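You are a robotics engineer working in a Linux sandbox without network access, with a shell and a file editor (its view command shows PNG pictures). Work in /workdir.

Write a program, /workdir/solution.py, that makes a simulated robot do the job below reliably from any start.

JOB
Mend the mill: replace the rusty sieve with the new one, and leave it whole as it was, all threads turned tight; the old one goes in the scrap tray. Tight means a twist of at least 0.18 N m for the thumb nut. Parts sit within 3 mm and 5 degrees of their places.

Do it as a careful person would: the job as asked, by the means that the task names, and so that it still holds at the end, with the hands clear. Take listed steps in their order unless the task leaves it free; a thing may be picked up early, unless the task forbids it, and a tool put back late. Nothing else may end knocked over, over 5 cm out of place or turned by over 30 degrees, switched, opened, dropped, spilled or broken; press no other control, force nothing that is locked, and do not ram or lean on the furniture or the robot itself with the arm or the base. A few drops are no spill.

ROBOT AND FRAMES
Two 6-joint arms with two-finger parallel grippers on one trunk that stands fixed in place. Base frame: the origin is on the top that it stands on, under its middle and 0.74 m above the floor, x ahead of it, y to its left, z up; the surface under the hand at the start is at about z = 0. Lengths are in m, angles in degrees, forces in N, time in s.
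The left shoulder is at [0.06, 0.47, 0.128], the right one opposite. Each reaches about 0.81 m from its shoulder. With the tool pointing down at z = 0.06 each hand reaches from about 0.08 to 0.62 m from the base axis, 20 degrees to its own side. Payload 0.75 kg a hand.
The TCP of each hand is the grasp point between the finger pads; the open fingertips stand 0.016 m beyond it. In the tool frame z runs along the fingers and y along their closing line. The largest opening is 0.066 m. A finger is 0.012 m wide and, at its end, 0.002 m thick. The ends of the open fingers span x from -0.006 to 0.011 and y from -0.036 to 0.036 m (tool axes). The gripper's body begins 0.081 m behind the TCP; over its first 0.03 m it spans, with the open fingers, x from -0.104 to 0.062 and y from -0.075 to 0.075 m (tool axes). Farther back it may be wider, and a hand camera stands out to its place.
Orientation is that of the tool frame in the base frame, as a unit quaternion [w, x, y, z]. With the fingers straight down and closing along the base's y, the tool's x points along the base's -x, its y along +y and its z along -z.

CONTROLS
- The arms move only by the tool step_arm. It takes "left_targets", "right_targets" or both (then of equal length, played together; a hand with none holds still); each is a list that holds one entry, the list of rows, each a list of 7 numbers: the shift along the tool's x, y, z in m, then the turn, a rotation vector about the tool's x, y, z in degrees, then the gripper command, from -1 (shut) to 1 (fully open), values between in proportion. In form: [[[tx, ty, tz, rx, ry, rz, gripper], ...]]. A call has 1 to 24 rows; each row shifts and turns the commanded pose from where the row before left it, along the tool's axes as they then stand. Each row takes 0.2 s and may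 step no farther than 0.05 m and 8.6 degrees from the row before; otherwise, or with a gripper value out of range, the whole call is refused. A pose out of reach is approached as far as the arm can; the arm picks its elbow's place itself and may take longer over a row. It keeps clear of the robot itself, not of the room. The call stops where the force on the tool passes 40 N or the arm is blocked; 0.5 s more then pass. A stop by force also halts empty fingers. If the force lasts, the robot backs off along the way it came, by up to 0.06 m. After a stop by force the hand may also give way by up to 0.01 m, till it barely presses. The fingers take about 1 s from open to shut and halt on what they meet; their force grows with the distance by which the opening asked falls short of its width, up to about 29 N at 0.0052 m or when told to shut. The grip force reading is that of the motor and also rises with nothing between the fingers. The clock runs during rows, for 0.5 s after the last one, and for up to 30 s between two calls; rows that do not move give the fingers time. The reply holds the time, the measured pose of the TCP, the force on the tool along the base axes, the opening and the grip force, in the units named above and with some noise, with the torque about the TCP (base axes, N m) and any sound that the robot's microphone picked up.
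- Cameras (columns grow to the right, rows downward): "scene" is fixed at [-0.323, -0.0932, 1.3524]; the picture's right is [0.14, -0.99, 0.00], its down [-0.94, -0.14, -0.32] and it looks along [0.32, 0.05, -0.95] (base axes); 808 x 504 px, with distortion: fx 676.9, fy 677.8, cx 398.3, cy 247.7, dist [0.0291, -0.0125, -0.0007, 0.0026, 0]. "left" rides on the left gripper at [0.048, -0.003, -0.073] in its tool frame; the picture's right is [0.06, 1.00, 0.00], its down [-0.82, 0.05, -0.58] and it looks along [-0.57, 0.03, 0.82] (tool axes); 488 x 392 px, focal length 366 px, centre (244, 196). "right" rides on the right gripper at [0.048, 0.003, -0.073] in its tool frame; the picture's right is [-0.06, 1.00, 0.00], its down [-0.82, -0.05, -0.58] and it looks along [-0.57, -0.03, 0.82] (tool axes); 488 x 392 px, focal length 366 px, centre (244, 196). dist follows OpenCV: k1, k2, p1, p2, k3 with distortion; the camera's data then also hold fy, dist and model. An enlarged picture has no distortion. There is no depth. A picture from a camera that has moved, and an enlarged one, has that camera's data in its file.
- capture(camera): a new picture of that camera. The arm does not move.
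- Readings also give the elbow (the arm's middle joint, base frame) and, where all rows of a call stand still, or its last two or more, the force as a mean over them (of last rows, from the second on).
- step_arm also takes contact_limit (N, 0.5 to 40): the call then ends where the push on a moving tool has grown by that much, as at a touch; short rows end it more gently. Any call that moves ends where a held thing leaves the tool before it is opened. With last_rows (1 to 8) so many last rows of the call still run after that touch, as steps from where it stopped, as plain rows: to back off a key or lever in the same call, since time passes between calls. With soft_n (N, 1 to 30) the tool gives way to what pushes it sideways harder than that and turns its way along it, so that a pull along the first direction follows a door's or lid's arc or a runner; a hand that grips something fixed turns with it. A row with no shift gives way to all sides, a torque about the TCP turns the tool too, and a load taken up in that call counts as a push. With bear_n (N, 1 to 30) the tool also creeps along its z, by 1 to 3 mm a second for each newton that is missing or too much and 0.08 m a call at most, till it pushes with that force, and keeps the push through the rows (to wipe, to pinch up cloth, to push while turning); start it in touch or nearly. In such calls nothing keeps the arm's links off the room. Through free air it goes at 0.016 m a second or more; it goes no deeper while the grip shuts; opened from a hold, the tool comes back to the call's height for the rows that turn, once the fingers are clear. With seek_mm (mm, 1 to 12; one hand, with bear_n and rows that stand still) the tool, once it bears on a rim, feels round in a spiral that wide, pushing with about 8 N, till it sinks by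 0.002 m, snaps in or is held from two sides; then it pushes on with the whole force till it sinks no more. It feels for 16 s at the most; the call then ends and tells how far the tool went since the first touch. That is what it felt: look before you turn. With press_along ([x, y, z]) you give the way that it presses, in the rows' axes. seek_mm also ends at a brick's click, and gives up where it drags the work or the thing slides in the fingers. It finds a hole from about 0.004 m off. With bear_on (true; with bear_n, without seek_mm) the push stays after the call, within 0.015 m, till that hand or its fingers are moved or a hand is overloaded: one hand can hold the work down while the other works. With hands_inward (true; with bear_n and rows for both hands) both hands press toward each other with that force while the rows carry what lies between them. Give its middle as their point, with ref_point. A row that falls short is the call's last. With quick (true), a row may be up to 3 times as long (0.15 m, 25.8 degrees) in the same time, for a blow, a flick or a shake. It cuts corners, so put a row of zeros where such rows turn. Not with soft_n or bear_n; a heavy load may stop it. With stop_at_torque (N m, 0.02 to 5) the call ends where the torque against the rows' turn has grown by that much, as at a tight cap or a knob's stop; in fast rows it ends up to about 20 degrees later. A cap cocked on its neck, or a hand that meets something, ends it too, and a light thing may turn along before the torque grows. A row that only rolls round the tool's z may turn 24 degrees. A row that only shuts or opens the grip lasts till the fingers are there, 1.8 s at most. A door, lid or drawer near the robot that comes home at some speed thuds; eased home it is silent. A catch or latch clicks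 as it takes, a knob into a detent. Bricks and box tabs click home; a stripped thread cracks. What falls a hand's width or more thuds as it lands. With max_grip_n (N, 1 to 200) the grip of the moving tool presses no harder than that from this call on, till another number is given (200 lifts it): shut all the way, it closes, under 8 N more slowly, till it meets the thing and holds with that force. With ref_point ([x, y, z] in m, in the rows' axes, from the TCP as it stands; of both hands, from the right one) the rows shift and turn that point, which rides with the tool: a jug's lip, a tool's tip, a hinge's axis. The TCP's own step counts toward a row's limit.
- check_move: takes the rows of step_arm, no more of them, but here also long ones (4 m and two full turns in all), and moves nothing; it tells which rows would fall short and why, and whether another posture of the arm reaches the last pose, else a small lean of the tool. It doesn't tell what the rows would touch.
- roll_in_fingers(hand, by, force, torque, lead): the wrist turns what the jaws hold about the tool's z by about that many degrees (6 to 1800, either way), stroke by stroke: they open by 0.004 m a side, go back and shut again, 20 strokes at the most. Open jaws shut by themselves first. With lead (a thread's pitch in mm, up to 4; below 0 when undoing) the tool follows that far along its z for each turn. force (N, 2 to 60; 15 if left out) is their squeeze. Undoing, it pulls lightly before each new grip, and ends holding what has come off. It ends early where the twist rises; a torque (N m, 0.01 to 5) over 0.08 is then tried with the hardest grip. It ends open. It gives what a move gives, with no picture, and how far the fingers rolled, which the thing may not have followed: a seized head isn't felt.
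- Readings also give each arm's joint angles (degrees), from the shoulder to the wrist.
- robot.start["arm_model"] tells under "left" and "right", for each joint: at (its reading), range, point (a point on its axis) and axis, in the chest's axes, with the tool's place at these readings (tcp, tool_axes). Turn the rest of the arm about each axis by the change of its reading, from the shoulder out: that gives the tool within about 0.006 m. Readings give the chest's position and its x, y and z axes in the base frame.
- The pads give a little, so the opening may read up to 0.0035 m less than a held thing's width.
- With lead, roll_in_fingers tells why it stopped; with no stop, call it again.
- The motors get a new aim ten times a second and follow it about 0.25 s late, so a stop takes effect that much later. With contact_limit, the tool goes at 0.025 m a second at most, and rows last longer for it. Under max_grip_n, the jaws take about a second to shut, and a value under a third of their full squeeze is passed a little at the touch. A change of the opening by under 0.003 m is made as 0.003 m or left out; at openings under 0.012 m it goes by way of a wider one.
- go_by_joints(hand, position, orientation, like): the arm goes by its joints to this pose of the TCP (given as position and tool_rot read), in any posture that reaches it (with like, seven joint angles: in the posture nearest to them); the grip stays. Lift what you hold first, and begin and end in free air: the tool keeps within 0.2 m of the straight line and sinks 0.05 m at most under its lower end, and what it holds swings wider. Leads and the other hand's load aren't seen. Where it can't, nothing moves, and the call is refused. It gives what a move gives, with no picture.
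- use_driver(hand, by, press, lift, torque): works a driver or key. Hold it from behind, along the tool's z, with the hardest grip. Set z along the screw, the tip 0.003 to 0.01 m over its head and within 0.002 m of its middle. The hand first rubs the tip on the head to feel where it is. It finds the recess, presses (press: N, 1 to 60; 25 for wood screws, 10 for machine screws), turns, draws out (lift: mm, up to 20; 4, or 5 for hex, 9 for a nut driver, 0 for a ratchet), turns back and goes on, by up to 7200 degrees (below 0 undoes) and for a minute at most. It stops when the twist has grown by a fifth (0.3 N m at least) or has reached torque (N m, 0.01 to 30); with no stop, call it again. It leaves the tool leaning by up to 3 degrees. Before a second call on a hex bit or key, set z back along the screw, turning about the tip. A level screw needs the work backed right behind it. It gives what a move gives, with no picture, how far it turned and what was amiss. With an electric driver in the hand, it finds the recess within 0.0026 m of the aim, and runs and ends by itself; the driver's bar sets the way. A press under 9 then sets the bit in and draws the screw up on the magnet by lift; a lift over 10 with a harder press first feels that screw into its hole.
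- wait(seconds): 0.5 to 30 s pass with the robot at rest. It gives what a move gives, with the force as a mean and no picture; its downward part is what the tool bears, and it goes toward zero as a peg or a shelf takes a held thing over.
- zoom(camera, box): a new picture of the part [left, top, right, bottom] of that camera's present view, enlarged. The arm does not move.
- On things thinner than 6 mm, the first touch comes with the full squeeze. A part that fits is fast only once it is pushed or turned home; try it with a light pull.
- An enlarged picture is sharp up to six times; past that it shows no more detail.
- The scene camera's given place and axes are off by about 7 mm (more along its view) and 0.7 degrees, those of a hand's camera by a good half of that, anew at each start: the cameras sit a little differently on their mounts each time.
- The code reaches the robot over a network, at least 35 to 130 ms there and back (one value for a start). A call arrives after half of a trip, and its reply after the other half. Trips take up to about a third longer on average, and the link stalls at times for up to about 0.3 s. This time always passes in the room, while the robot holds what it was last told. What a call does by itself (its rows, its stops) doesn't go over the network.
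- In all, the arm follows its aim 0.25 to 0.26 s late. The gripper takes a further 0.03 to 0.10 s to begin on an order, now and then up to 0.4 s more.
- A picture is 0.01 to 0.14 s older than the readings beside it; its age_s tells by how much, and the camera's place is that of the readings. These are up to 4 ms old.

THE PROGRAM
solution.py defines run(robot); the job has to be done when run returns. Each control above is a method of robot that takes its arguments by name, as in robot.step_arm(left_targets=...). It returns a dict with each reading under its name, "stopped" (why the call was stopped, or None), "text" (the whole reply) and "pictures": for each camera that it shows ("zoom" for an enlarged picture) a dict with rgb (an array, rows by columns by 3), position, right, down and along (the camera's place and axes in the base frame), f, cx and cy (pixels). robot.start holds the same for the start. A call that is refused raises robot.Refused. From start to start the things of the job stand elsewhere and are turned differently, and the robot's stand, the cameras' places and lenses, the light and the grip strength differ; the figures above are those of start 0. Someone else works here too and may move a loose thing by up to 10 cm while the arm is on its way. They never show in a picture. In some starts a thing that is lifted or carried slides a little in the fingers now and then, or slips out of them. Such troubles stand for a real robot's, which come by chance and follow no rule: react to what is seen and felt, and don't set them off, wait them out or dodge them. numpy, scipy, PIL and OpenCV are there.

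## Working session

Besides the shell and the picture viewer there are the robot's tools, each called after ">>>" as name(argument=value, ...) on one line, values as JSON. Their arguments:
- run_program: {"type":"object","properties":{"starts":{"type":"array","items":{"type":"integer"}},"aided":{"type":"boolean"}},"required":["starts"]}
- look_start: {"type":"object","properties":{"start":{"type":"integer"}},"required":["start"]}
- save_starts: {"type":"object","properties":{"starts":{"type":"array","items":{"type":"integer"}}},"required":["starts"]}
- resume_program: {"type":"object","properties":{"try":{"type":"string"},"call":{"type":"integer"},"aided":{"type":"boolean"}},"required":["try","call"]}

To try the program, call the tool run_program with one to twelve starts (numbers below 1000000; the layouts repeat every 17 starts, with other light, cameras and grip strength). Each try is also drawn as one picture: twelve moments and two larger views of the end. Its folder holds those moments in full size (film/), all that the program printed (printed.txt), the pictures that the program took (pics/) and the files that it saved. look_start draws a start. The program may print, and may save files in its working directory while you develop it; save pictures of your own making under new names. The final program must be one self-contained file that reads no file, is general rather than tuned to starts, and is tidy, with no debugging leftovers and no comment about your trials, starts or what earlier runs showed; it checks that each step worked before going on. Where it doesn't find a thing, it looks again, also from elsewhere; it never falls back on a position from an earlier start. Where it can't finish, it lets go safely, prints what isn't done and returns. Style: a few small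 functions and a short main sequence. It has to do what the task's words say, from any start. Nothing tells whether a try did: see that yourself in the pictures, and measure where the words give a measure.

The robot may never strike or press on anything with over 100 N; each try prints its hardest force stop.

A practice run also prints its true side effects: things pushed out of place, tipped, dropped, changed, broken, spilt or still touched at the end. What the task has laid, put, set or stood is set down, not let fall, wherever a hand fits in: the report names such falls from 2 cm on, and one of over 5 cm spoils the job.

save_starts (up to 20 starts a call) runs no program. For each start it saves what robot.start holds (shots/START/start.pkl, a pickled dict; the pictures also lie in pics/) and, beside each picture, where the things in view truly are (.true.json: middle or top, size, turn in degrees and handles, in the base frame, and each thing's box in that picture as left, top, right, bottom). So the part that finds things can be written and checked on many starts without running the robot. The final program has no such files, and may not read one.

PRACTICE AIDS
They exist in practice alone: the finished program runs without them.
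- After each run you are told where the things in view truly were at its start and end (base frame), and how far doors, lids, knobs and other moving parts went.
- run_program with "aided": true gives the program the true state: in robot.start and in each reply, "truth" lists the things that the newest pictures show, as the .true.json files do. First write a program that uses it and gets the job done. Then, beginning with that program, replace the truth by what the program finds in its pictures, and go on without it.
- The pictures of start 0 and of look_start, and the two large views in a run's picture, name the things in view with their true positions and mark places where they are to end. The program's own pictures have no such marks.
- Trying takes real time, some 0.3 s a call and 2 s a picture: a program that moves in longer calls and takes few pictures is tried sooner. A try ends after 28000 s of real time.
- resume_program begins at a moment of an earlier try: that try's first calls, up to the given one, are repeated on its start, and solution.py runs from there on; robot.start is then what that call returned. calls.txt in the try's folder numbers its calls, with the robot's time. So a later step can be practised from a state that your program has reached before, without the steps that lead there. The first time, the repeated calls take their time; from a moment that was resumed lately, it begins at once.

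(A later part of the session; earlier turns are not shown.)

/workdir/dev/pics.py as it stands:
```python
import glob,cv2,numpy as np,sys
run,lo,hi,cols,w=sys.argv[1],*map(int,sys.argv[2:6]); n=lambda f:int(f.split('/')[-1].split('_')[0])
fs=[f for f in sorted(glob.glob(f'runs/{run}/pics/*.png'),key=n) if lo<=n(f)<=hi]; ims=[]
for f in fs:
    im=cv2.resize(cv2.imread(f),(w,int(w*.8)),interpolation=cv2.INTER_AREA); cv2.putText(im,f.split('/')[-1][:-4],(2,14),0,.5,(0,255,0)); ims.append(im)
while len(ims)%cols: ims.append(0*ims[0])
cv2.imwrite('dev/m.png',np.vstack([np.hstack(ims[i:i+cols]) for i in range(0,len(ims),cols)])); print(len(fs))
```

View /workdir/dev/m.png

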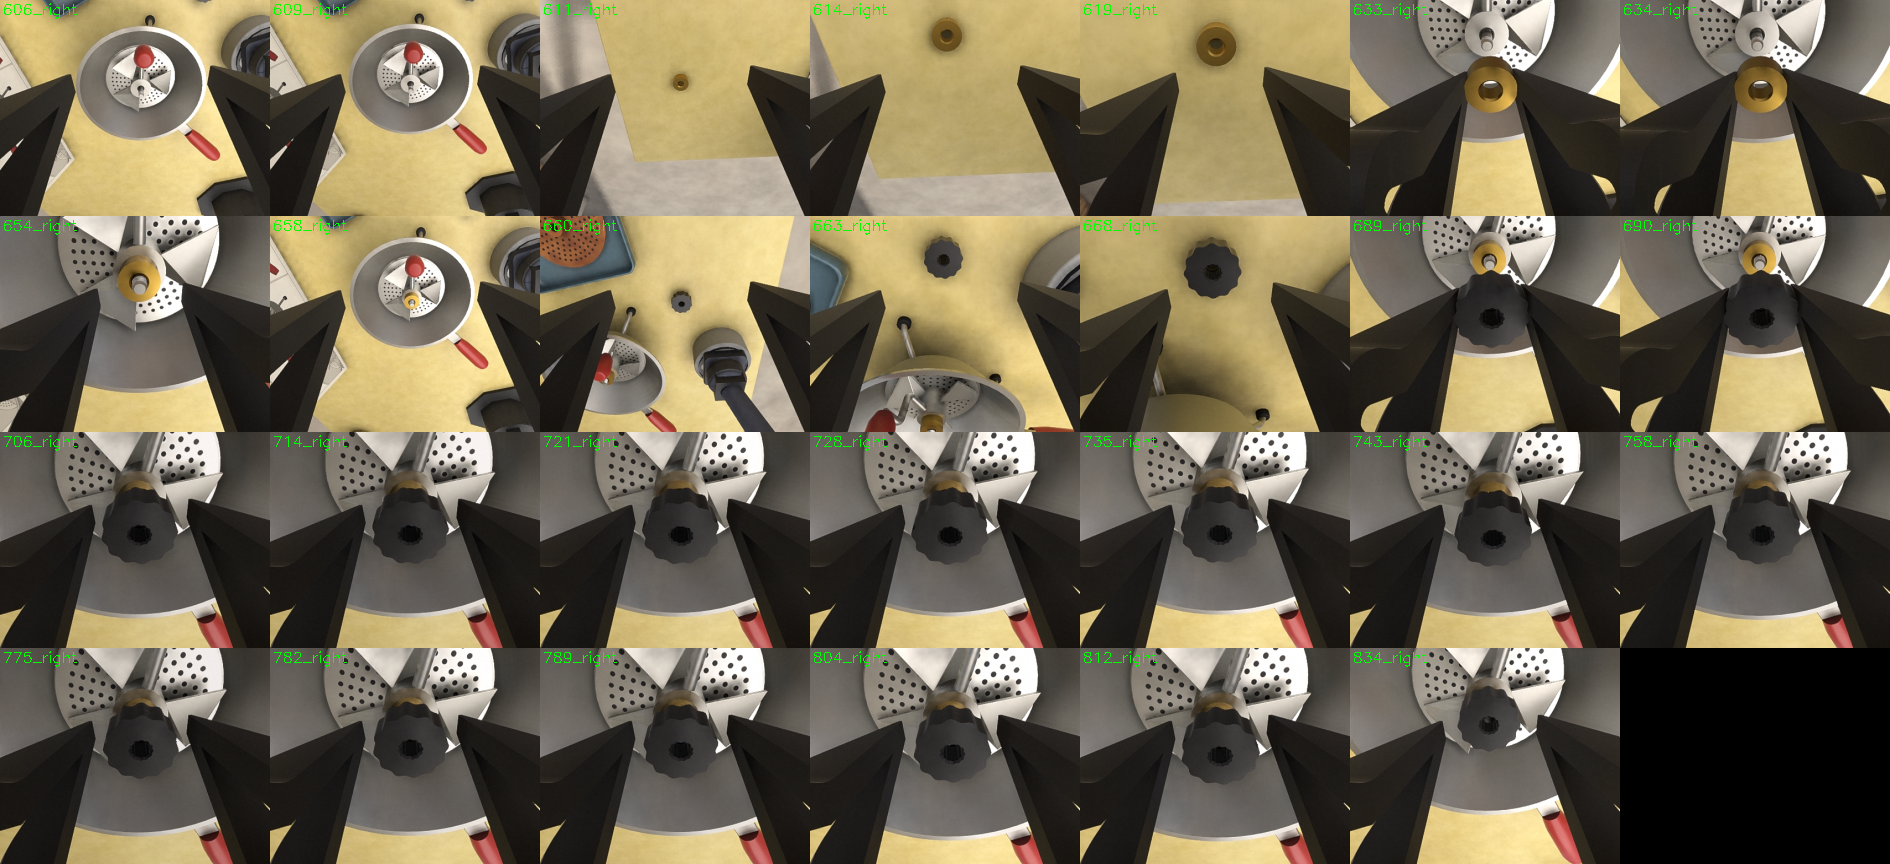

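>>> run_program(starts=[216,217,218,219,220,221,222,223,224,225,226,227], aided=false)

```text
start 216: the program ran to its end; ended at 962 s after 874 calls; force stops 0; side effects: none; picture: runs/061_start216/film.png
truly, at the start (base frame, m): food mill bowl middle [0.159, 0.111, 0.046], turned -90.0 degrees; new sieve middle [0.116, -0.245, 0.012], turned -119.0 degrees; paddle crank middle [0.153, 0.049, 0.088], turned -110.0 degrees; thumb nut middle [0.16, 0.062, 0.091], turned -90.0 degrees; rusty sieve middle [0.16, 0.062, 0.048], turned -90.0 degrees; scrap top [0.326, -0.193, 0.004], turned -96.0 degrees; food mill leaflet middle [0.453, 0.179, 0.133], turned -87.0 degrees; scrap tray middle [0.326, -0.193, 0.011], turned -96.0 degrees; canning jar middle [0.54, 0.47, 0.059], turned -76.0 degrees
truly, at the end (base frame, m): food mill bowl middle [0.161, 0.105, 0.046], turned -90.0 degrees; new sieve middle [0.162, 0.056, 0.048], turned -123.0 degrees; paddle crank middle [0.155, 0.044, 0.088], turned -112.0 degrees; brass collar middle [0.162, 0.057, 0.076], turned -98.0 degrees; thumb nut middle [0.162, 0.056, 0.091], turned 10.0 degrees; rusty sieve middle [0.328, -0.191, 0.016], turned -113.0 degrees; scrap top [0.326, -0.193, 0.004], turned -96.0 degrees; canning jar middle [0.51, 0.58, 0.059], turned -101.0 degrees; canning jar middle [0.54, 0.47, 0.059], turned -76.0 degrees; scrap tray middle [0.326, -0.193, 0.011], turned -96.0 degrees; food mill leaflet middle [0.453, 0.179, 0.133], turned -87.0 degrees
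The mill is mended.

start 217: the program ran to its end; ended at 1004 s after 828 calls; force stops 0; side effects: none; picture: runs/061_start217/film.png
truly, at the start (base frame, m): food mill bowl middle [0.216, 0.112, 0.046], turned -80.0 degrees; new sieve middle [0.044, -0.167, 0.012], turned -105.0 degrees; paddle crank middle [0.222, 0.05, 0.088], turned -100.0 degrees; thumb nut middle [0.226, 0.064, 0.091], turned -80.0 degrees; rusty sieve middle [0.226, 0.064, 0.048], turned -80.0 degrees; scrap top [0.227, -0.261, 0.004], turned -92.0 degrees; food mill leaflet middle [0.486, 0.159, 0.133], turned -92.0 degrees; scrap tray middle [0.227, -0.261, 0.011], turned -92.0 degrees
truly, at the end (base frame, m): food mill bowl middle [0.224, 0.099, 0.046], turned -78.0 degrees; new sieve middle [0.236, 0.051, 0.048], turned -89.0 degrees; paddle crank middle [0.232, 0.037, 0.088], turned -100.0 degrees; brass collar middle [0.235, 0.051, 0.076], turned -81.0 degrees; thumb nut middle [0.235, 0.051, 0.091], turned 61.0 degrees; rusty sieve middle [0.229, -0.26, 0.016], turned -97.0 degrees; scrap top [0.227, -0.261, 0.004], turned -92.0 degrees; canning jar middle [0.51, 0.58, 0.059], turned -101.0 degrees; scrap tray middle [0.227, -0.261, 0.011], turned -92.0 degrees; canning jar middle [0.54, 0.47, 0.059], turned -76.0 degrees; food mill leaflet middle [0.486, 0.159, 0.133], turned -92.0 degrees
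The mill is mended.

start 218: the program ran to its end; ended at 832 s after 766 calls; force stops 0; side effects: none; picture: runs/061_start218/film.png
truly, at the start (base frame, m): food mill bowl middle [0.201, -0.067, 0.046], turned -99.0 degrees; new sieve middle [-0.006, -0.271, 0.012], turned -89.0 degrees; paddle crank middle [0.186, -0.127, 0.088], turned -119.0 degrees; thumb nut middle [0.195, -0.116, 0.091], turned -99.0 degrees; rusty sieve middle [0.195, -0.116, 0.048], turned -99.0 degrees; scrap top [0.225, -0.345, 0.004], turned -70.0 degrees; canning jar middle [0.51, 0.48, 0.059], turned -101.0 degrees; canning jar middle [0.54, 0.37, 0.059], turned -76.0 degrees; scrap tray middle [0.225, -0.345, 0.011], turned -70.0 degrees
truly, at the end (base frame, m): food mill bowl middle [0.202, -0.068, 0.046], turned -99.0 degrees; new sieve middle [0.196, -0.117, 0.048], turned -108.0 degrees; paddle crank middle [0.187, -0.128, 0.088], turned -120.0 degrees; brass collar middle [0.196, -0.117, 0.076], turned -88.0 degrees; thumb nut middle [0.196, -0.116, 0.091], turned -147.0 degrees; rusty sieve middle [0.225, -0.344, 0.016], turned -127.0 degrees; scrap top [0.225, -0.345, 0.004], turned -70.0 degrees; scrap tray middle [0.225, -0.345, 0.011], turned -70.0 degrees; canning jar middle [0.51, 0.48, 0.059], turned -101.0 degrees; canning jar middle [0.54, 0.37, 0.059], turned -76.0 degrees
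The mill is mended.

start 219: the program ran to its end; ended at 950 s after 901 calls; force stops 0; side effects: none; picture: runs/061_start219/film.png
truly, at the start (base frame, m): food mill bowl middle [0.214, 0.11, 0.046], turned -71.0 degrees; new sieve middle [0.027, -0.187, 0.012], turned -108.0 degrees; paddle crank middle [0.229, 0.05, 0.088], turned -91.0 degrees; brass collar middle [0.231, 0.064, 0.076], turned -71.0 degrees; thumb nut middle [0.231, 0.064, 0.091], turned -71.0 degrees; rusty sieve middle [0.231, 0.064, 0.048], turned -71.0 degrees; scrap top [0.237, -0.225, 0.004], turned -97.0 degrees; food mill leaflet middle [0.49, -0.03, 0.133], turned -87.0 degrees; scrap tray middle [0.237, -0.225, 0.011], turned -97.0 degrees
truly, at the end (base frame, m): food mill bowl middle [0.214, 0.111, 0.046], turned -68.0 degrees; new sieve middle [0.234, 0.065, 0.048], turned -86.0 degrees; paddle crank middle [0.232, 0.051, 0.088], turned -88.0 degrees; brass collar middle [0.233, 0.065, 0.076], turned -69.0 degrees; thumb nut middle [0.233, 0.065, 0.091], turned 52.0 degrees; rusty sieve middle [0.237, -0.224, 0.016], turned -85.0 degrees; scrap top [0.237, -0.225, 0.004], turned -97.0 degrees; scrap tray middle [0.237, -0.225, 0.011], turned -97.0 degrees
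The mill is mended.

start 220: the program ran to its end; ended at 954 s after 866 calls; force stops 1, the hardest at 40 N; side effects: none; picture: runs/061_start220/film.png
truly, at the start (base frame, m): food mill bowl middle [0.21, 0.06, 0.046], turned -77.0 degrees; new sieve middle [0.072, -0.261, 0.012], turned -103.0 degrees; paddle crank middle [0.219, -0.002, 0.088], turned -97.0 degrees; thumb nut middle [0.222, 0.012, 0.091], turned -77.0 degrees; rusty sieve middle [0.222, 0.012, 0.048], turned -77.0 degrees; scrap top [0.283, -0.248, 0.004], turned -77.0 degrees; food mill leaflet middle [0.49, 0.147, 0.133], turned -93.0 degrees; scrap tray middle [0.283, -0.248, 0.011], turned -77.0 degrees
truly, at the end (base frame, m): food mill bowl middle [0.209, 0.048, 0.046], turned -73.0 degrees; new sieve middle [0.224, 0.001, 0.048], turned -119.0 degrees; paddle crank middle [0.221, -0.013, 0.088], turned -94.0 degrees; brass collar middle [0.225, 0.001, 0.076], turned -73.0 degrees; thumb nut middle [0.225, 0.001, 0.091], turned 38.0 degrees; rusty sieve middle [0.285, -0.246, 0.016], turned -99.0 degrees; scrap top [0.283, -0.248, 0.004], turned -77.0 degrees; canning jar middle [0.51, 0.58, 0.059], turned -101.0 degrees; canning jar middle [0.54, 0.47, 0.059], turned -76.0 degrees; scrap tray middle [0.283, -0.248, 0.011], turned -77.0 degrees; food mill leaflet middle [0.49, 0.147, 0.133], turned -93.0 degrees
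The mill is mended.

start 221: the program ran to its end; ended at 876 s after 791 calls; force stops 0; side effects: none; picture: runs/061_start221/film.png
truly, at the start (base frame, m): food mill bowl middle [0.192, 0.122, 0.046], turned -80.0 degrees; new sieve middle [0.018, -0.193, 0.012], turned -113.0 degrees; paddle crank middle [0.198, 0.06, 0.088], turned -100.0 degrees; thumb nut middle [0.202, 0.073, 0.091], turned -80.0 degrees; rusty sieve middle [0.202, 0.073, 0.048], turned -80.0 degrees; scrap top [0.203, -0.269, 0.004], turned -87.0 degrees; food mill leaflet middle [0.493, 0.034, 0.133], turned -88.0 degrees; scrap tray middle [0.203, -0.269, 0.011], turned -87.0 degrees; canning jar middle [0.54, 0.47, 0.059], turned -76.0 degrees
truly, at the end (base frame, m): food mill bowl middle [0.194, 0.116, 0.046], turned -73.0 degrees; new sieve middle [0.209, 0.07, 0.048], turned -78.0 degrees; paddle crank middle [0.206, 0.055, 0.088], turned -95.0 degrees; brass collar middle [0.209, 0.069, 0.076], turned -74.0 degrees; thumb nut middle [0.209, 0.069, 0.091], turned 4.0 degrees; rusty sieve middle [0.201, -0.268, 0.016], turned -100.0 degrees; scrap top [0.203, -0.269, 0.004], turned -87.0 degrees; canning jar middle [0.51, 0.58, 0.059], turned -101.0 degrees; canning jar middle [0.54, 0.47, 0.059], turned -76.0 degrees; scrap tray middle [0.203, -0.269, 0.011], turned -87.0 degrees
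The mill is mended.

start 222: the program ran to its end; ended at 938 s after 870 calls; force stops 0; side effects: none; picture: runs/061_start222/film.png
truly, at the start (base frame, m): food mill bowl middle [0.2, -0.124, 0.046], turned 99.0 degrees; new sieve middle [0.277, 0.17, 0.012], turned 75.0 degrees; paddle crank middle [0.197, -0.062, 0.088], turned 79.0 degrees; thumb nut middle [0.192, -0.076, 0.091], turned 99.0 degrees; rusty sieve middle [0.192, -0.076, 0.048], turned 99.0 degrees; scrap tray middle [0.043, 0.176, 0.011], turned 86.0 degrees
truly, at the end (base frame, m): food mill bowl middle [0.198, -0.114, 0.046], turned 97.0 degrees; new sieve middle [0.191, -0.065, 0.048], turned 52.0 degrees; paddle crank middle [0.196, -0.051, 0.088], turned 79.0 degrees; brass collar middle [0.191, -0.065, 0.076], turned 90.0 degrees; thumb nut middle [0.191, -0.065, 0.091], turned -125.0 degrees; rusty sieve middle [0.04, 0.175, 0.016], turned 119.0 degrees; scrap top [0.043, 0.176, 0.004], turned 86.0 degrees; scrap tray middle [0.043, 0.176, 0.011], turned 86.0 degrees
The mill is mended.

start 223: the program ran to its end; ended at 925 s after 867 calls; force stops 0; side effects: none; picture: runs/061_start223/film.png
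truly, at the start (base frame, m): food mill bowl middle [0.207, 0.104, 0.046], turned -104.0 degrees; new sieve middle [0.045, -0.201, 0.012], turned -122.0 degrees; paddle crank middle [0.186, 0.045, 0.088], turned -124.0 degrees; thumb nut middle [0.195, 0.056, 0.091], turned -104.0 degrees; rusty sieve middle [0.195, 0.056, 0.048], turned -104.0 degrees; scrap top [0.242, -0.245, 0.004], turned -73.0 degrees; scrap tray middle [0.242, -0.245, 0.011], turned -73.0 degrees; food mill leaflet middle [0.464, 0.045, 0.133], turned -93.0 degrees
truly, at the end (base frame, m): food mill bowl middle [0.204, 0.101, 0.046], turned -104.0 degrees; new sieve middle [0.193, 0.054, 0.048], turned -128.0 degrees; paddle crank middle [0.182, 0.043, 0.088], turned -127.0 degrees; brass collar middle [0.192, 0.053, 0.076], turned -95.0 degrees; thumb nut middle [0.193, 0.053, 0.091], turned -68.0 degrees; rusty sieve middle [0.244, -0.245, 0.016], turned -129.0 degrees; scrap top [0.243, -0.245, 0.004], turned -73.0 degrees; canning jar middle [0.51, 0.58, 0.059], turned -101.0 degrees; canning jar middle [0.54, 0.47, 0.059], turned -76.0 degrees; scrap tray middle [0.243, -0.245, 0.011], turned -73.0 degrees
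The mill is mended.

start 224: the program ran to its end; ended at 1262 s after 1048 calls; force stops 0; side effects: none; picture: runs/061_start224/film.png
truly, at the start (base frame, m): food mill bowl middle [0.192, 0.084, 0.046], turned -93.0 degrees; new sieve middle [0.009, -0.202, 0.012], turned -96.0 degrees; paddle crank middle [0.184, 0.023, 0.088], turned -113.0 degrees; thumb nut middle [0.191, 0.035, 0.091], turned -93.0 degrees; rusty sieve middle [0.191, 0.035, 0.048], turned -93.0 degrees; scrap top [0.209, -0.186, 0.004], turned -79.0 degrees; scrap tray middle [0.209, -0.186, 0.011], turned -79.0 degrees; food mill leaflet middle [0.469, 0.018, 0.133], turned -100.0 degrees
truly, at the end (base frame, m): food mill bowl middle [0.194, 0.084, 0.046], turned -92.0 degrees; new sieve middle [0.193, 0.035, 0.048], turned -84.0 degrees; paddle crank middle [0.196, 0.228, 0.044], turned -10.0 degrees; brass collar middle [0.365, 0.367, 0.006], turned -43.0 degrees; thumb nut middle [0.338, 0.442, 0.01], turned -116.0 degrees; rusty sieve middle [0.213, -0.179, 0.016], turned -98.0 degrees; scrap top [0.209, -0.186, 0.004], turned -79.0 degrees; canning jar middle [0.51, 0.58, 0.059], turned -101.0 degrees; scrap tray middle [0.209, -0.186, 0.011], turned -79.0 degrees
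Mishap: the new sieve does not sit in its place.
Mishap: the new sieve does not sit in its place.
Mishap: the crank slipped from the fingers.
Mishap: the fingers missed the crank.
Mishap: the fingers missed the crank.
Mishap: the fingers missed the crank.
Mishap: the fingers missed the crank.
Mishap: the fingers missed the crank.
Mishap: the fingers missed the crank.
Mishap: the fingers missed the crank.
Mishap: the fingers missed the crank.
Mishap: the fingers missed the crank.
Mishap: the fingers missed the crank.
Not done: put the mill together with the new sieve and tighten the nut.

start 225: the program ran to its end; ended at 947 s after 833 calls; force stops 0; side effects: none; picture: runs/061_start225/film.png
truly, at the start (base frame, m): food mill bowl middle [0.21, 0.118, 0.046], turned -88.0 degrees; new sieve middle [0.021, -0.238, 0.012], turned -76.0 degrees; paddle crank middle [0.207, 0.056, 0.088], turned -108.0 degrees; thumb nut middle [0.213, 0.069, 0.091], turned -88.0 degrees; rusty sieve middle [0.213, 0.069, 0.048], turned -88.0 degrees; scrap top [0.234, -0.237, 0.004], turned -54.0 degrees; food mill leaflet middle [0.494, -0.037, 0.133], turned -91.0 degrees; scrap tray middle [0.234, -0.237, 0.011], turned -54.0 degrees
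truly, at the end (base frame, m): food mill bowl middle [0.214, 0.111, 0.046], turned -87.0 degrees; new sieve middle [0.218, 0.061, 0.048], turned -84.0 degrees; paddle crank middle [0.212, 0.048, 0.088], turned -108.0 degrees; brass collar middle [0.218, 0.061, 0.076], turned -93.0 degrees; thumb nut middle [0.218, 0.061, 0.091], turned -1.0 degrees; rusty sieve middle [0.235, -0.235, 0.016], turned -103.0 degrees; scrap top [0.234, -0.236, 0.004], turned -54.0 degrees; scrap tray middle [0.234, -0.236, 0.011], turned -54.0 degrees
The mill is mended.

start 226: the program ran to its end; ended at 936 s after 819 calls; force stops 0; side effects: none; picture: runs/061_start226/film.png
truly, at the start (base frame, m): food mill bowl middle [0.19, 0.113, 0.046], turned -100.0 degrees; new sieve middle [0.034, -0.176, 0.012], turned -125.0 degrees; paddle crank middle [0.174, 0.053, 0.088], turned -120.0 degrees; thumb nut middle [0.182, 0.064, 0.091], turned -100.0 degrees; rusty sieve middle [0.182, 0.064, 0.048], turned -100.0 degrees; scrap top [0.241, -0.196, 0.004], turned -63.0 degrees; food mill leaflet middle [0.473, -0.012, 0.133], turned -89.0 degrees; scrap tray middle [0.241, -0.196, 0.011], turned -63.0 degrees; canning jar middle [0.54, 0.47, 0.059], turned -76.0 degrees
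truly, at the end (base frame, m): food mill bowl middle [0.197, 0.105, 0.046], turned -101.0 degrees; new sieve middle [0.188, 0.057, 0.048], turned -101.0 degrees; paddle crank middle [0.179, 0.046, 0.088], turned -121.0 degrees; brass collar middle [0.188, 0.057, 0.076], turned -99.0 degrees; thumb nut middle [0.188, 0.057, 0.091], turned 80.0 degrees; rusty sieve middle [0.242, -0.195, 0.016], turned -119.0 degrees; scrap top [0.241, -0.196, 0.004], turned -63.0 degrees; canning jar middle [0.51, 0.58, 0.059], turned -101.0 degrees; canning jar middle [0.54, 0.47, 0.059], turned -76.0 degrees; scrap tray middle [0.241, -0.196, 0.011], turned -63.0 degrees
Mishap: the brass collar is not where it was.
The mill is mended.

start 227: the program ran to its end; ended at 918 s after 834 calls; force stops 0; side effects: none; picture: runs/061_start227/film.png
truly, at the start (base frame, m): food mill bowl middle [0.201, 0.096, 0.046], turned -111.0 degrees; new sieve middle [0.026, -0.171, 0.012], turned -88.0 degrees; paddle crank middle [0.174, 0.04, 0.088], turned -131.0 degrees; thumb nut middle [0.185, 0.049, 0.091], turned -111.0 degrees; rusty sieve middle [0.185, 0.049, 0.048], turned -111.0 degrees; scrap top [0.213, -0.194, 0.004], turned -97.0 degrees; food mill leaflet middle [0.478, 0.065, 0.133], turned -85.0 degrees; scrap tray middle [0.213, -0.194, 0.011], turned -97.0 degrees; canning jar middle [0.54, 0.47, 0.059], turned -76.0 degrees
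truly, at the end (base frame, m): food mill bowl middle [0.2, 0.089, 0.046], turned -111.0 degrees; new sieve middle [0.183, 0.042, 0.048], turned -58.0 degrees; paddle crank middle [0.173, 0.032, 0.088], turned -130.0 degrees; brass collar middle [0.183, 0.042, 0.076], turned -98.0 degrees; thumb nut middle [0.183, 0.043, 0.091], turned -5.0 degrees; rusty sieve middle [0.215, -0.194, 0.016], turned -126.0 degrees; scrap top [0.213, -0.194, 0.004], turned -97.0 degrees; canning jar middle [0.54, 0.47, 0.059], turned -76.0 degrees; scrap tray middle [0.213, -0.194, 0.011], turned -97.0 degrees
The mill is mended.
```

```bash
cd /workdir; ls runs/061_start224/pics | grep png | sed 's/.png//' | sort -n | tr '\n' ' ' | cut -c900-; grep -vn "s \(step_arm\|capture\|zoom\)$" runs/061_start220/calls.txt | head; python3 dev/pics.py 061_start224 440 720 7 270
```

```text
ight 581_right 582_right 611_right 621_left 622_left 624_left 627_left 630_left 634_left 649_left 653_left 654_left 677_left 682_zoom 685_left 687_left 690_left 693_left 697_left 715_left 716_left 718_left 720_left 722_left 724_left 726_left 729_left 731_left 733_left 735_left 755_left 756_left 758_left 760_left 762_left 764_left 766_left 769_left 771_left 773_left 776_left 794_left 795_left 797_left 799_left 801_left 803_left 805_left 809_left 811_left 813_left 815_left 834_left 835_left 837_left 839_left 842_left 844_left 846_left 849_left 851_left 853_left 855_left 875_left 876_left 878_left 880_left 882_left 884_left 886_left 889_left 891_left 893_left 895_left 915_left 916_left 918_left 920_left 922_left 924_left 926_left 929_left 931_left 933_left 935_left 955_left 956_left 958_left 960_left 962_left 964_left 966_left 969_left 971_left 973_left 975_left 994_left 996_left 998_left 1000_left 1002_left 1004_left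 1006_left 1009_left 1011_left 1013_left 1015_left 1034_left 1035_left 1037_left 1040_left 1042_left 1044_left 1046_left 1049_left 1051_left 1053_left 1055_left 1074_left 1075_left 1077_left 1079_left 1081_left 1083_left 1085_left 1089_left 1091_left 1093_left 1095_left 
42
```

View /workdir/dev/m.png

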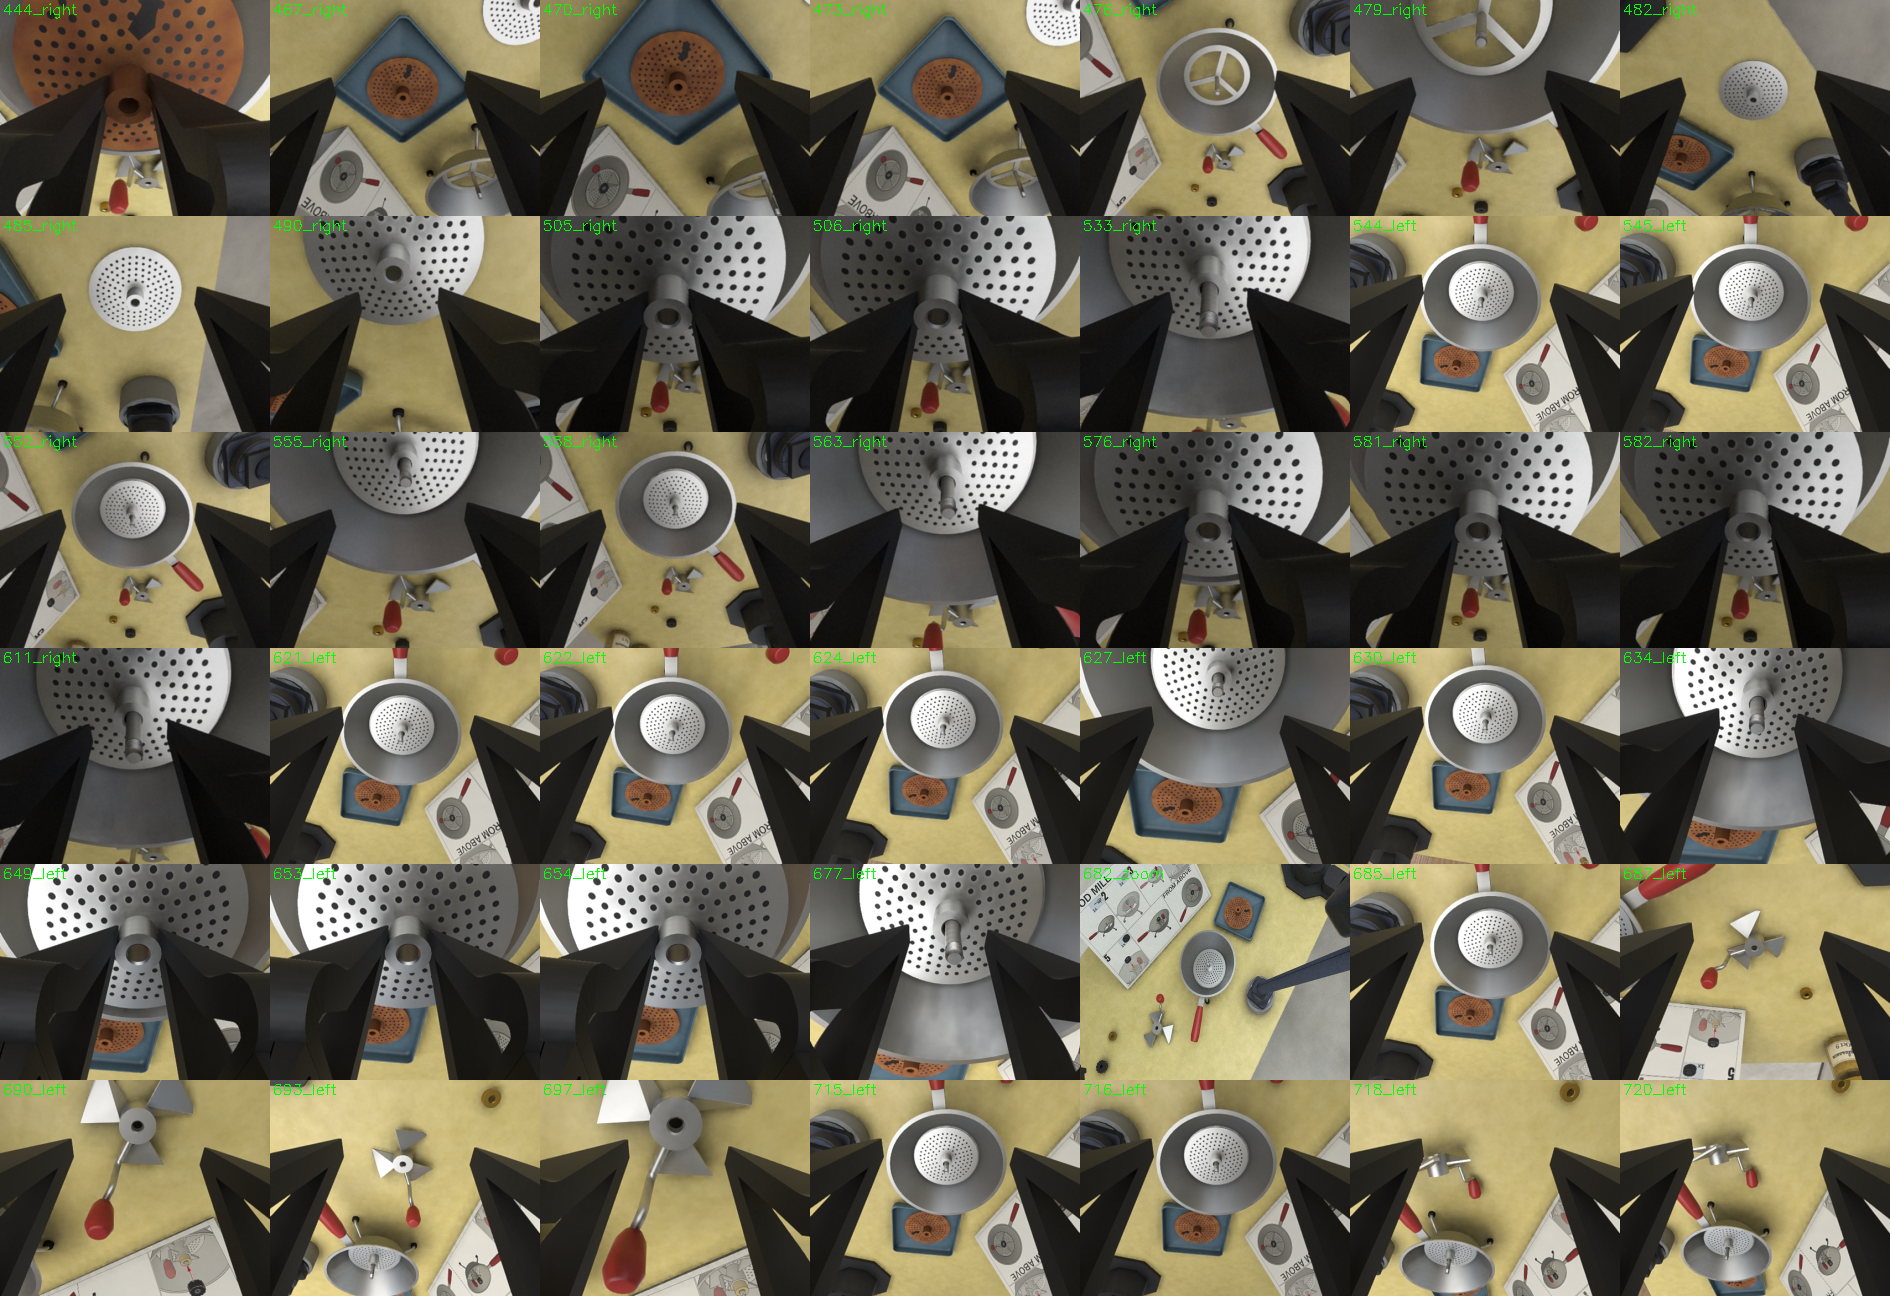

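```bash
cd /workdir && python3 dev/pics.py 061_start224 718 800 5 380; sed -n 680,712p runs/061_start224/calls.txt
```

```text
24
680 749.2 s capture
681 751.4 s step_arm
682 751.5 s capture
683 754.0 s step_arm
684 756.8 s step_arm
685 759.4 s step_arm
686 760.9 s step_arm
687 762.1 s step_arm
688 763.3 s step_arm
689 764.5 s step_arm
690 765.3 s step_arm
691 766.7 s step_arm
692 767.5 s step_arm
693 768.7 s step_arm
694 770.1 s step_arm
695 771.4 s step_arm
696 772.1 s step_arm
697 773.4 s step_arm
698 776.0 s step_arm
699 779.0 s step_arm
700 780.4 s step_arm
701 780.5 s capture
702 780.7 s capture
703 783.1 s step_arm
704 783.2 s capture
705 784.2 s step_arm
706 784.4 s capture
707 786.6 s step_arm
708 786.7 s capture
709 788.9 s step_arm
710 789.0 s capture
711 791.2 s step_arm
712 791.3 s capture
```

View /workdir/dev/m.png

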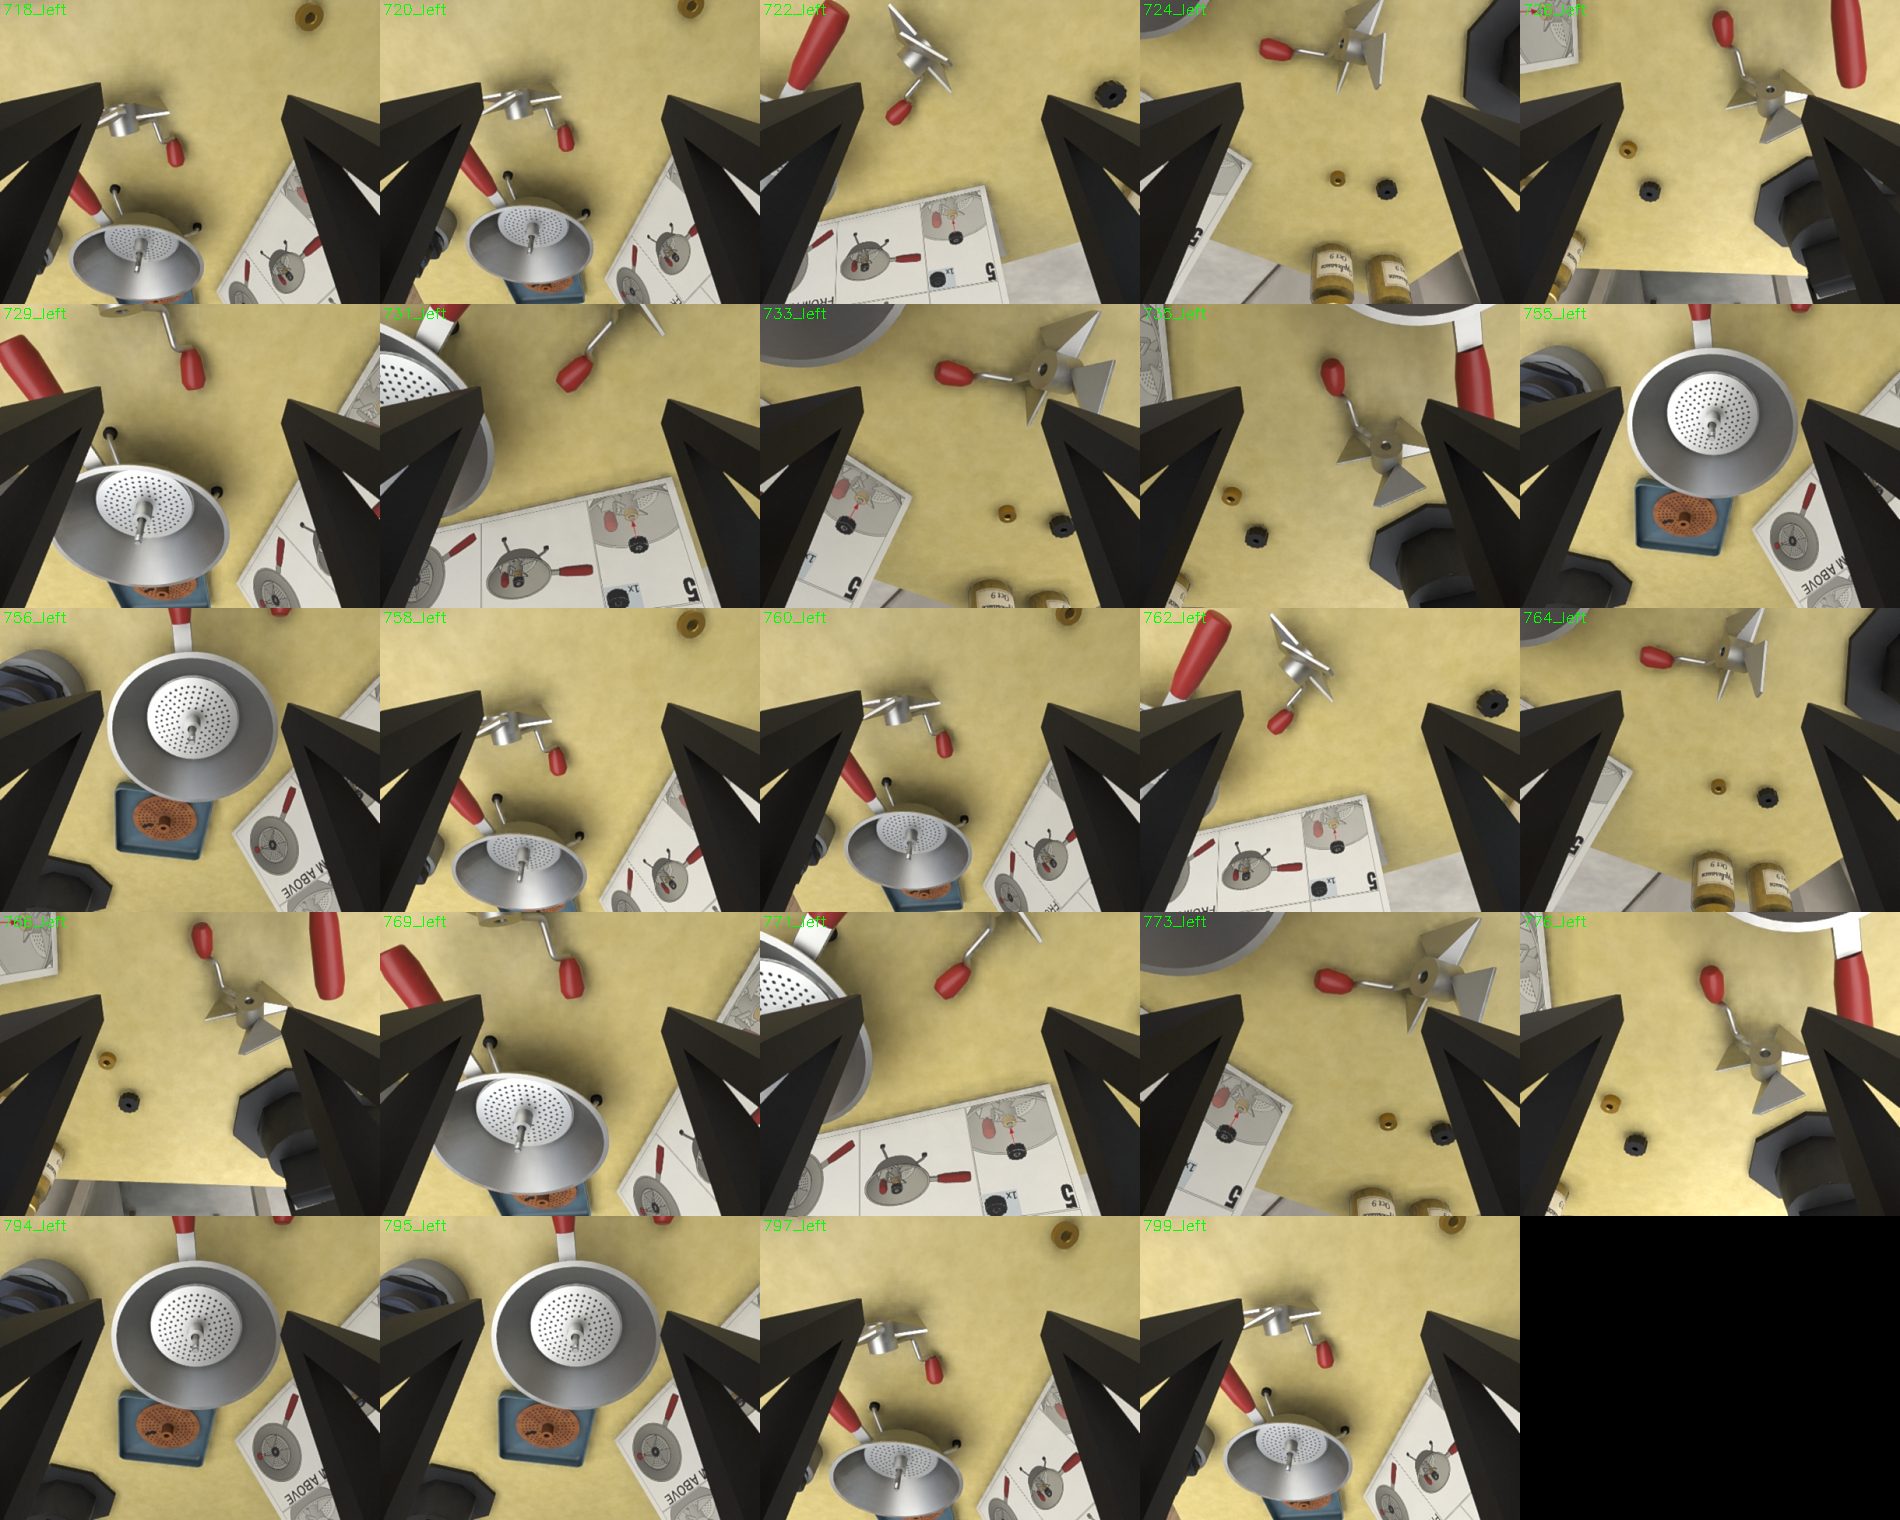

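```bash
cd /workdir && ls runs/061_start224/film; sed -n 719,742p runs/061_start224/calls.txt | tr '\n' ';'; cat dev/off.py; cat runs/061_start224/pics/733_left.json
```

```text
00_0s.png
01_51s.png
02_86s.png
03_139s.png
04_215s.png
05_297s.png
06_451s.png
07_586s.png
08_725s.png
09_894s.png
10_1049s.png
11_1262s.png
719 803.1 s capture;720 805.3 s step_arm;721 805.4 s capture;722 807.8 s step_arm;723 810.6 s step_arm;724 813.2 s step_arm;725 814.6 s step_arm;726 815.8 s step_arm;727 817.0 s step_arm;728 818.2 s step_arm;729 819.0 s step_arm;730 820.4 s step_arm;731 821.2 s step_arm;732 822.4 s step_arm;733 823.8 s step_arm;734 825.0 s step_arm;735 826.4 s step_arm;736 829.0 s step_arm;737 832.2 s step_arm;738 833.6 s step_arm;739 833.6 s capture;740 833.8 s capture;741 836.3 s step_arm;742 836.4 s capture;import pickle,json,glob,cv2,numpy as np
np.set_printoptions(precision=2,suppress=True,linewidth=220)
for f in sorted(glob.glob('/workdir/src/[a-c]_*.py')): exec(open(f).read())
def scene(s):
    d=pickle.load(open('/workdir/shots/%d/start.pkl'%s,'rb'))['pictures']['scene']
    K=np.array([[d['f'],0,d['cx']],[0,d['fy'],d['cy']],[0,0,1]]); d=dict(d); d['rgb']=cv2.undistort(d['rgb'],K,np.array(d['dist'],float))
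    t=json.load(open(glob.glob('/workdir/shots/%d/pics/*scene.true.json'%s)[0]))
    t=[v for v in t.values() if isinstance(v,list)][0]
    v=View(d); v.rgb=d['rgb']; return v,{x['name']:x for x in t}
def corners(width,side): return np.array([[0.0121,0.0104,-0.004],[0.0087,0,0.016],[-0.0018,0,0.016],[-0.0089,0.0019,-0.004]])*[1,side,1]+[0,side*width/2,0]
def hand(e):
    v=View(e['pic']); v.rgb=e['pic']['rgb']; v.eye,v.axes=e['eye'],e['axes']
    if e['h']!='scene':
      for side in (-1,1):
        U,A,B,L=v.project(e['p']+corners(e['w'],side)@e['R'].T); U=A+(U-A)*4; L=B+(L-B)*4
        cv2.fillPoly(v.clear,[np.int32([U,A,B,L,[U[0],L[1]]])],0)
      v.clear=cv2.erode(v.clear,np.ones((7,7)))
    return v
def log(r): return pickle.load(open('/workdir/runs/%s/log.pkl'%r,'rb'))
def draw(view,O,p,R,k=1,im=None,col=(0,255,0)):
    if im is None: im=cv2.resize(view.rgb[:,:,::-1],None,fx=k,fy=k,interpolation=cv2.INTER_CUBIC)
    for u in view.project(p+O[:,:3]@R.T):
        u=np.round((u+.5)*k-.5).astype(int)
        if 0<=u[0]<im.shape[1] and 0<=u[1]<im.shape[0]: cv2.circle(im,tuple(map(int,u)),1 if k>1 else 0,col,-1)
    return im
def grid(ims,cols,name='/workdir/dev/m.png'):
    ims=list(ims)
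    while len(ims)%cols: ims.append(0*ims[0])
    cv2.imwrite(name,np.vstack([np.hstack(ims[i:i+cols]) for i in range(0,len(ims),cols)]))
{"position": [0.1602, 0.1462, 0.2786], "right": [-0.4899, 0.8718, 0.0043], "down": [0.7012, 0.391, 0.5962], "along": [0.5181, 0.2951, -0.8028], "f": 366.5, "cx": 244.0, "cy": 196.0, "age_s": 0.116}
```

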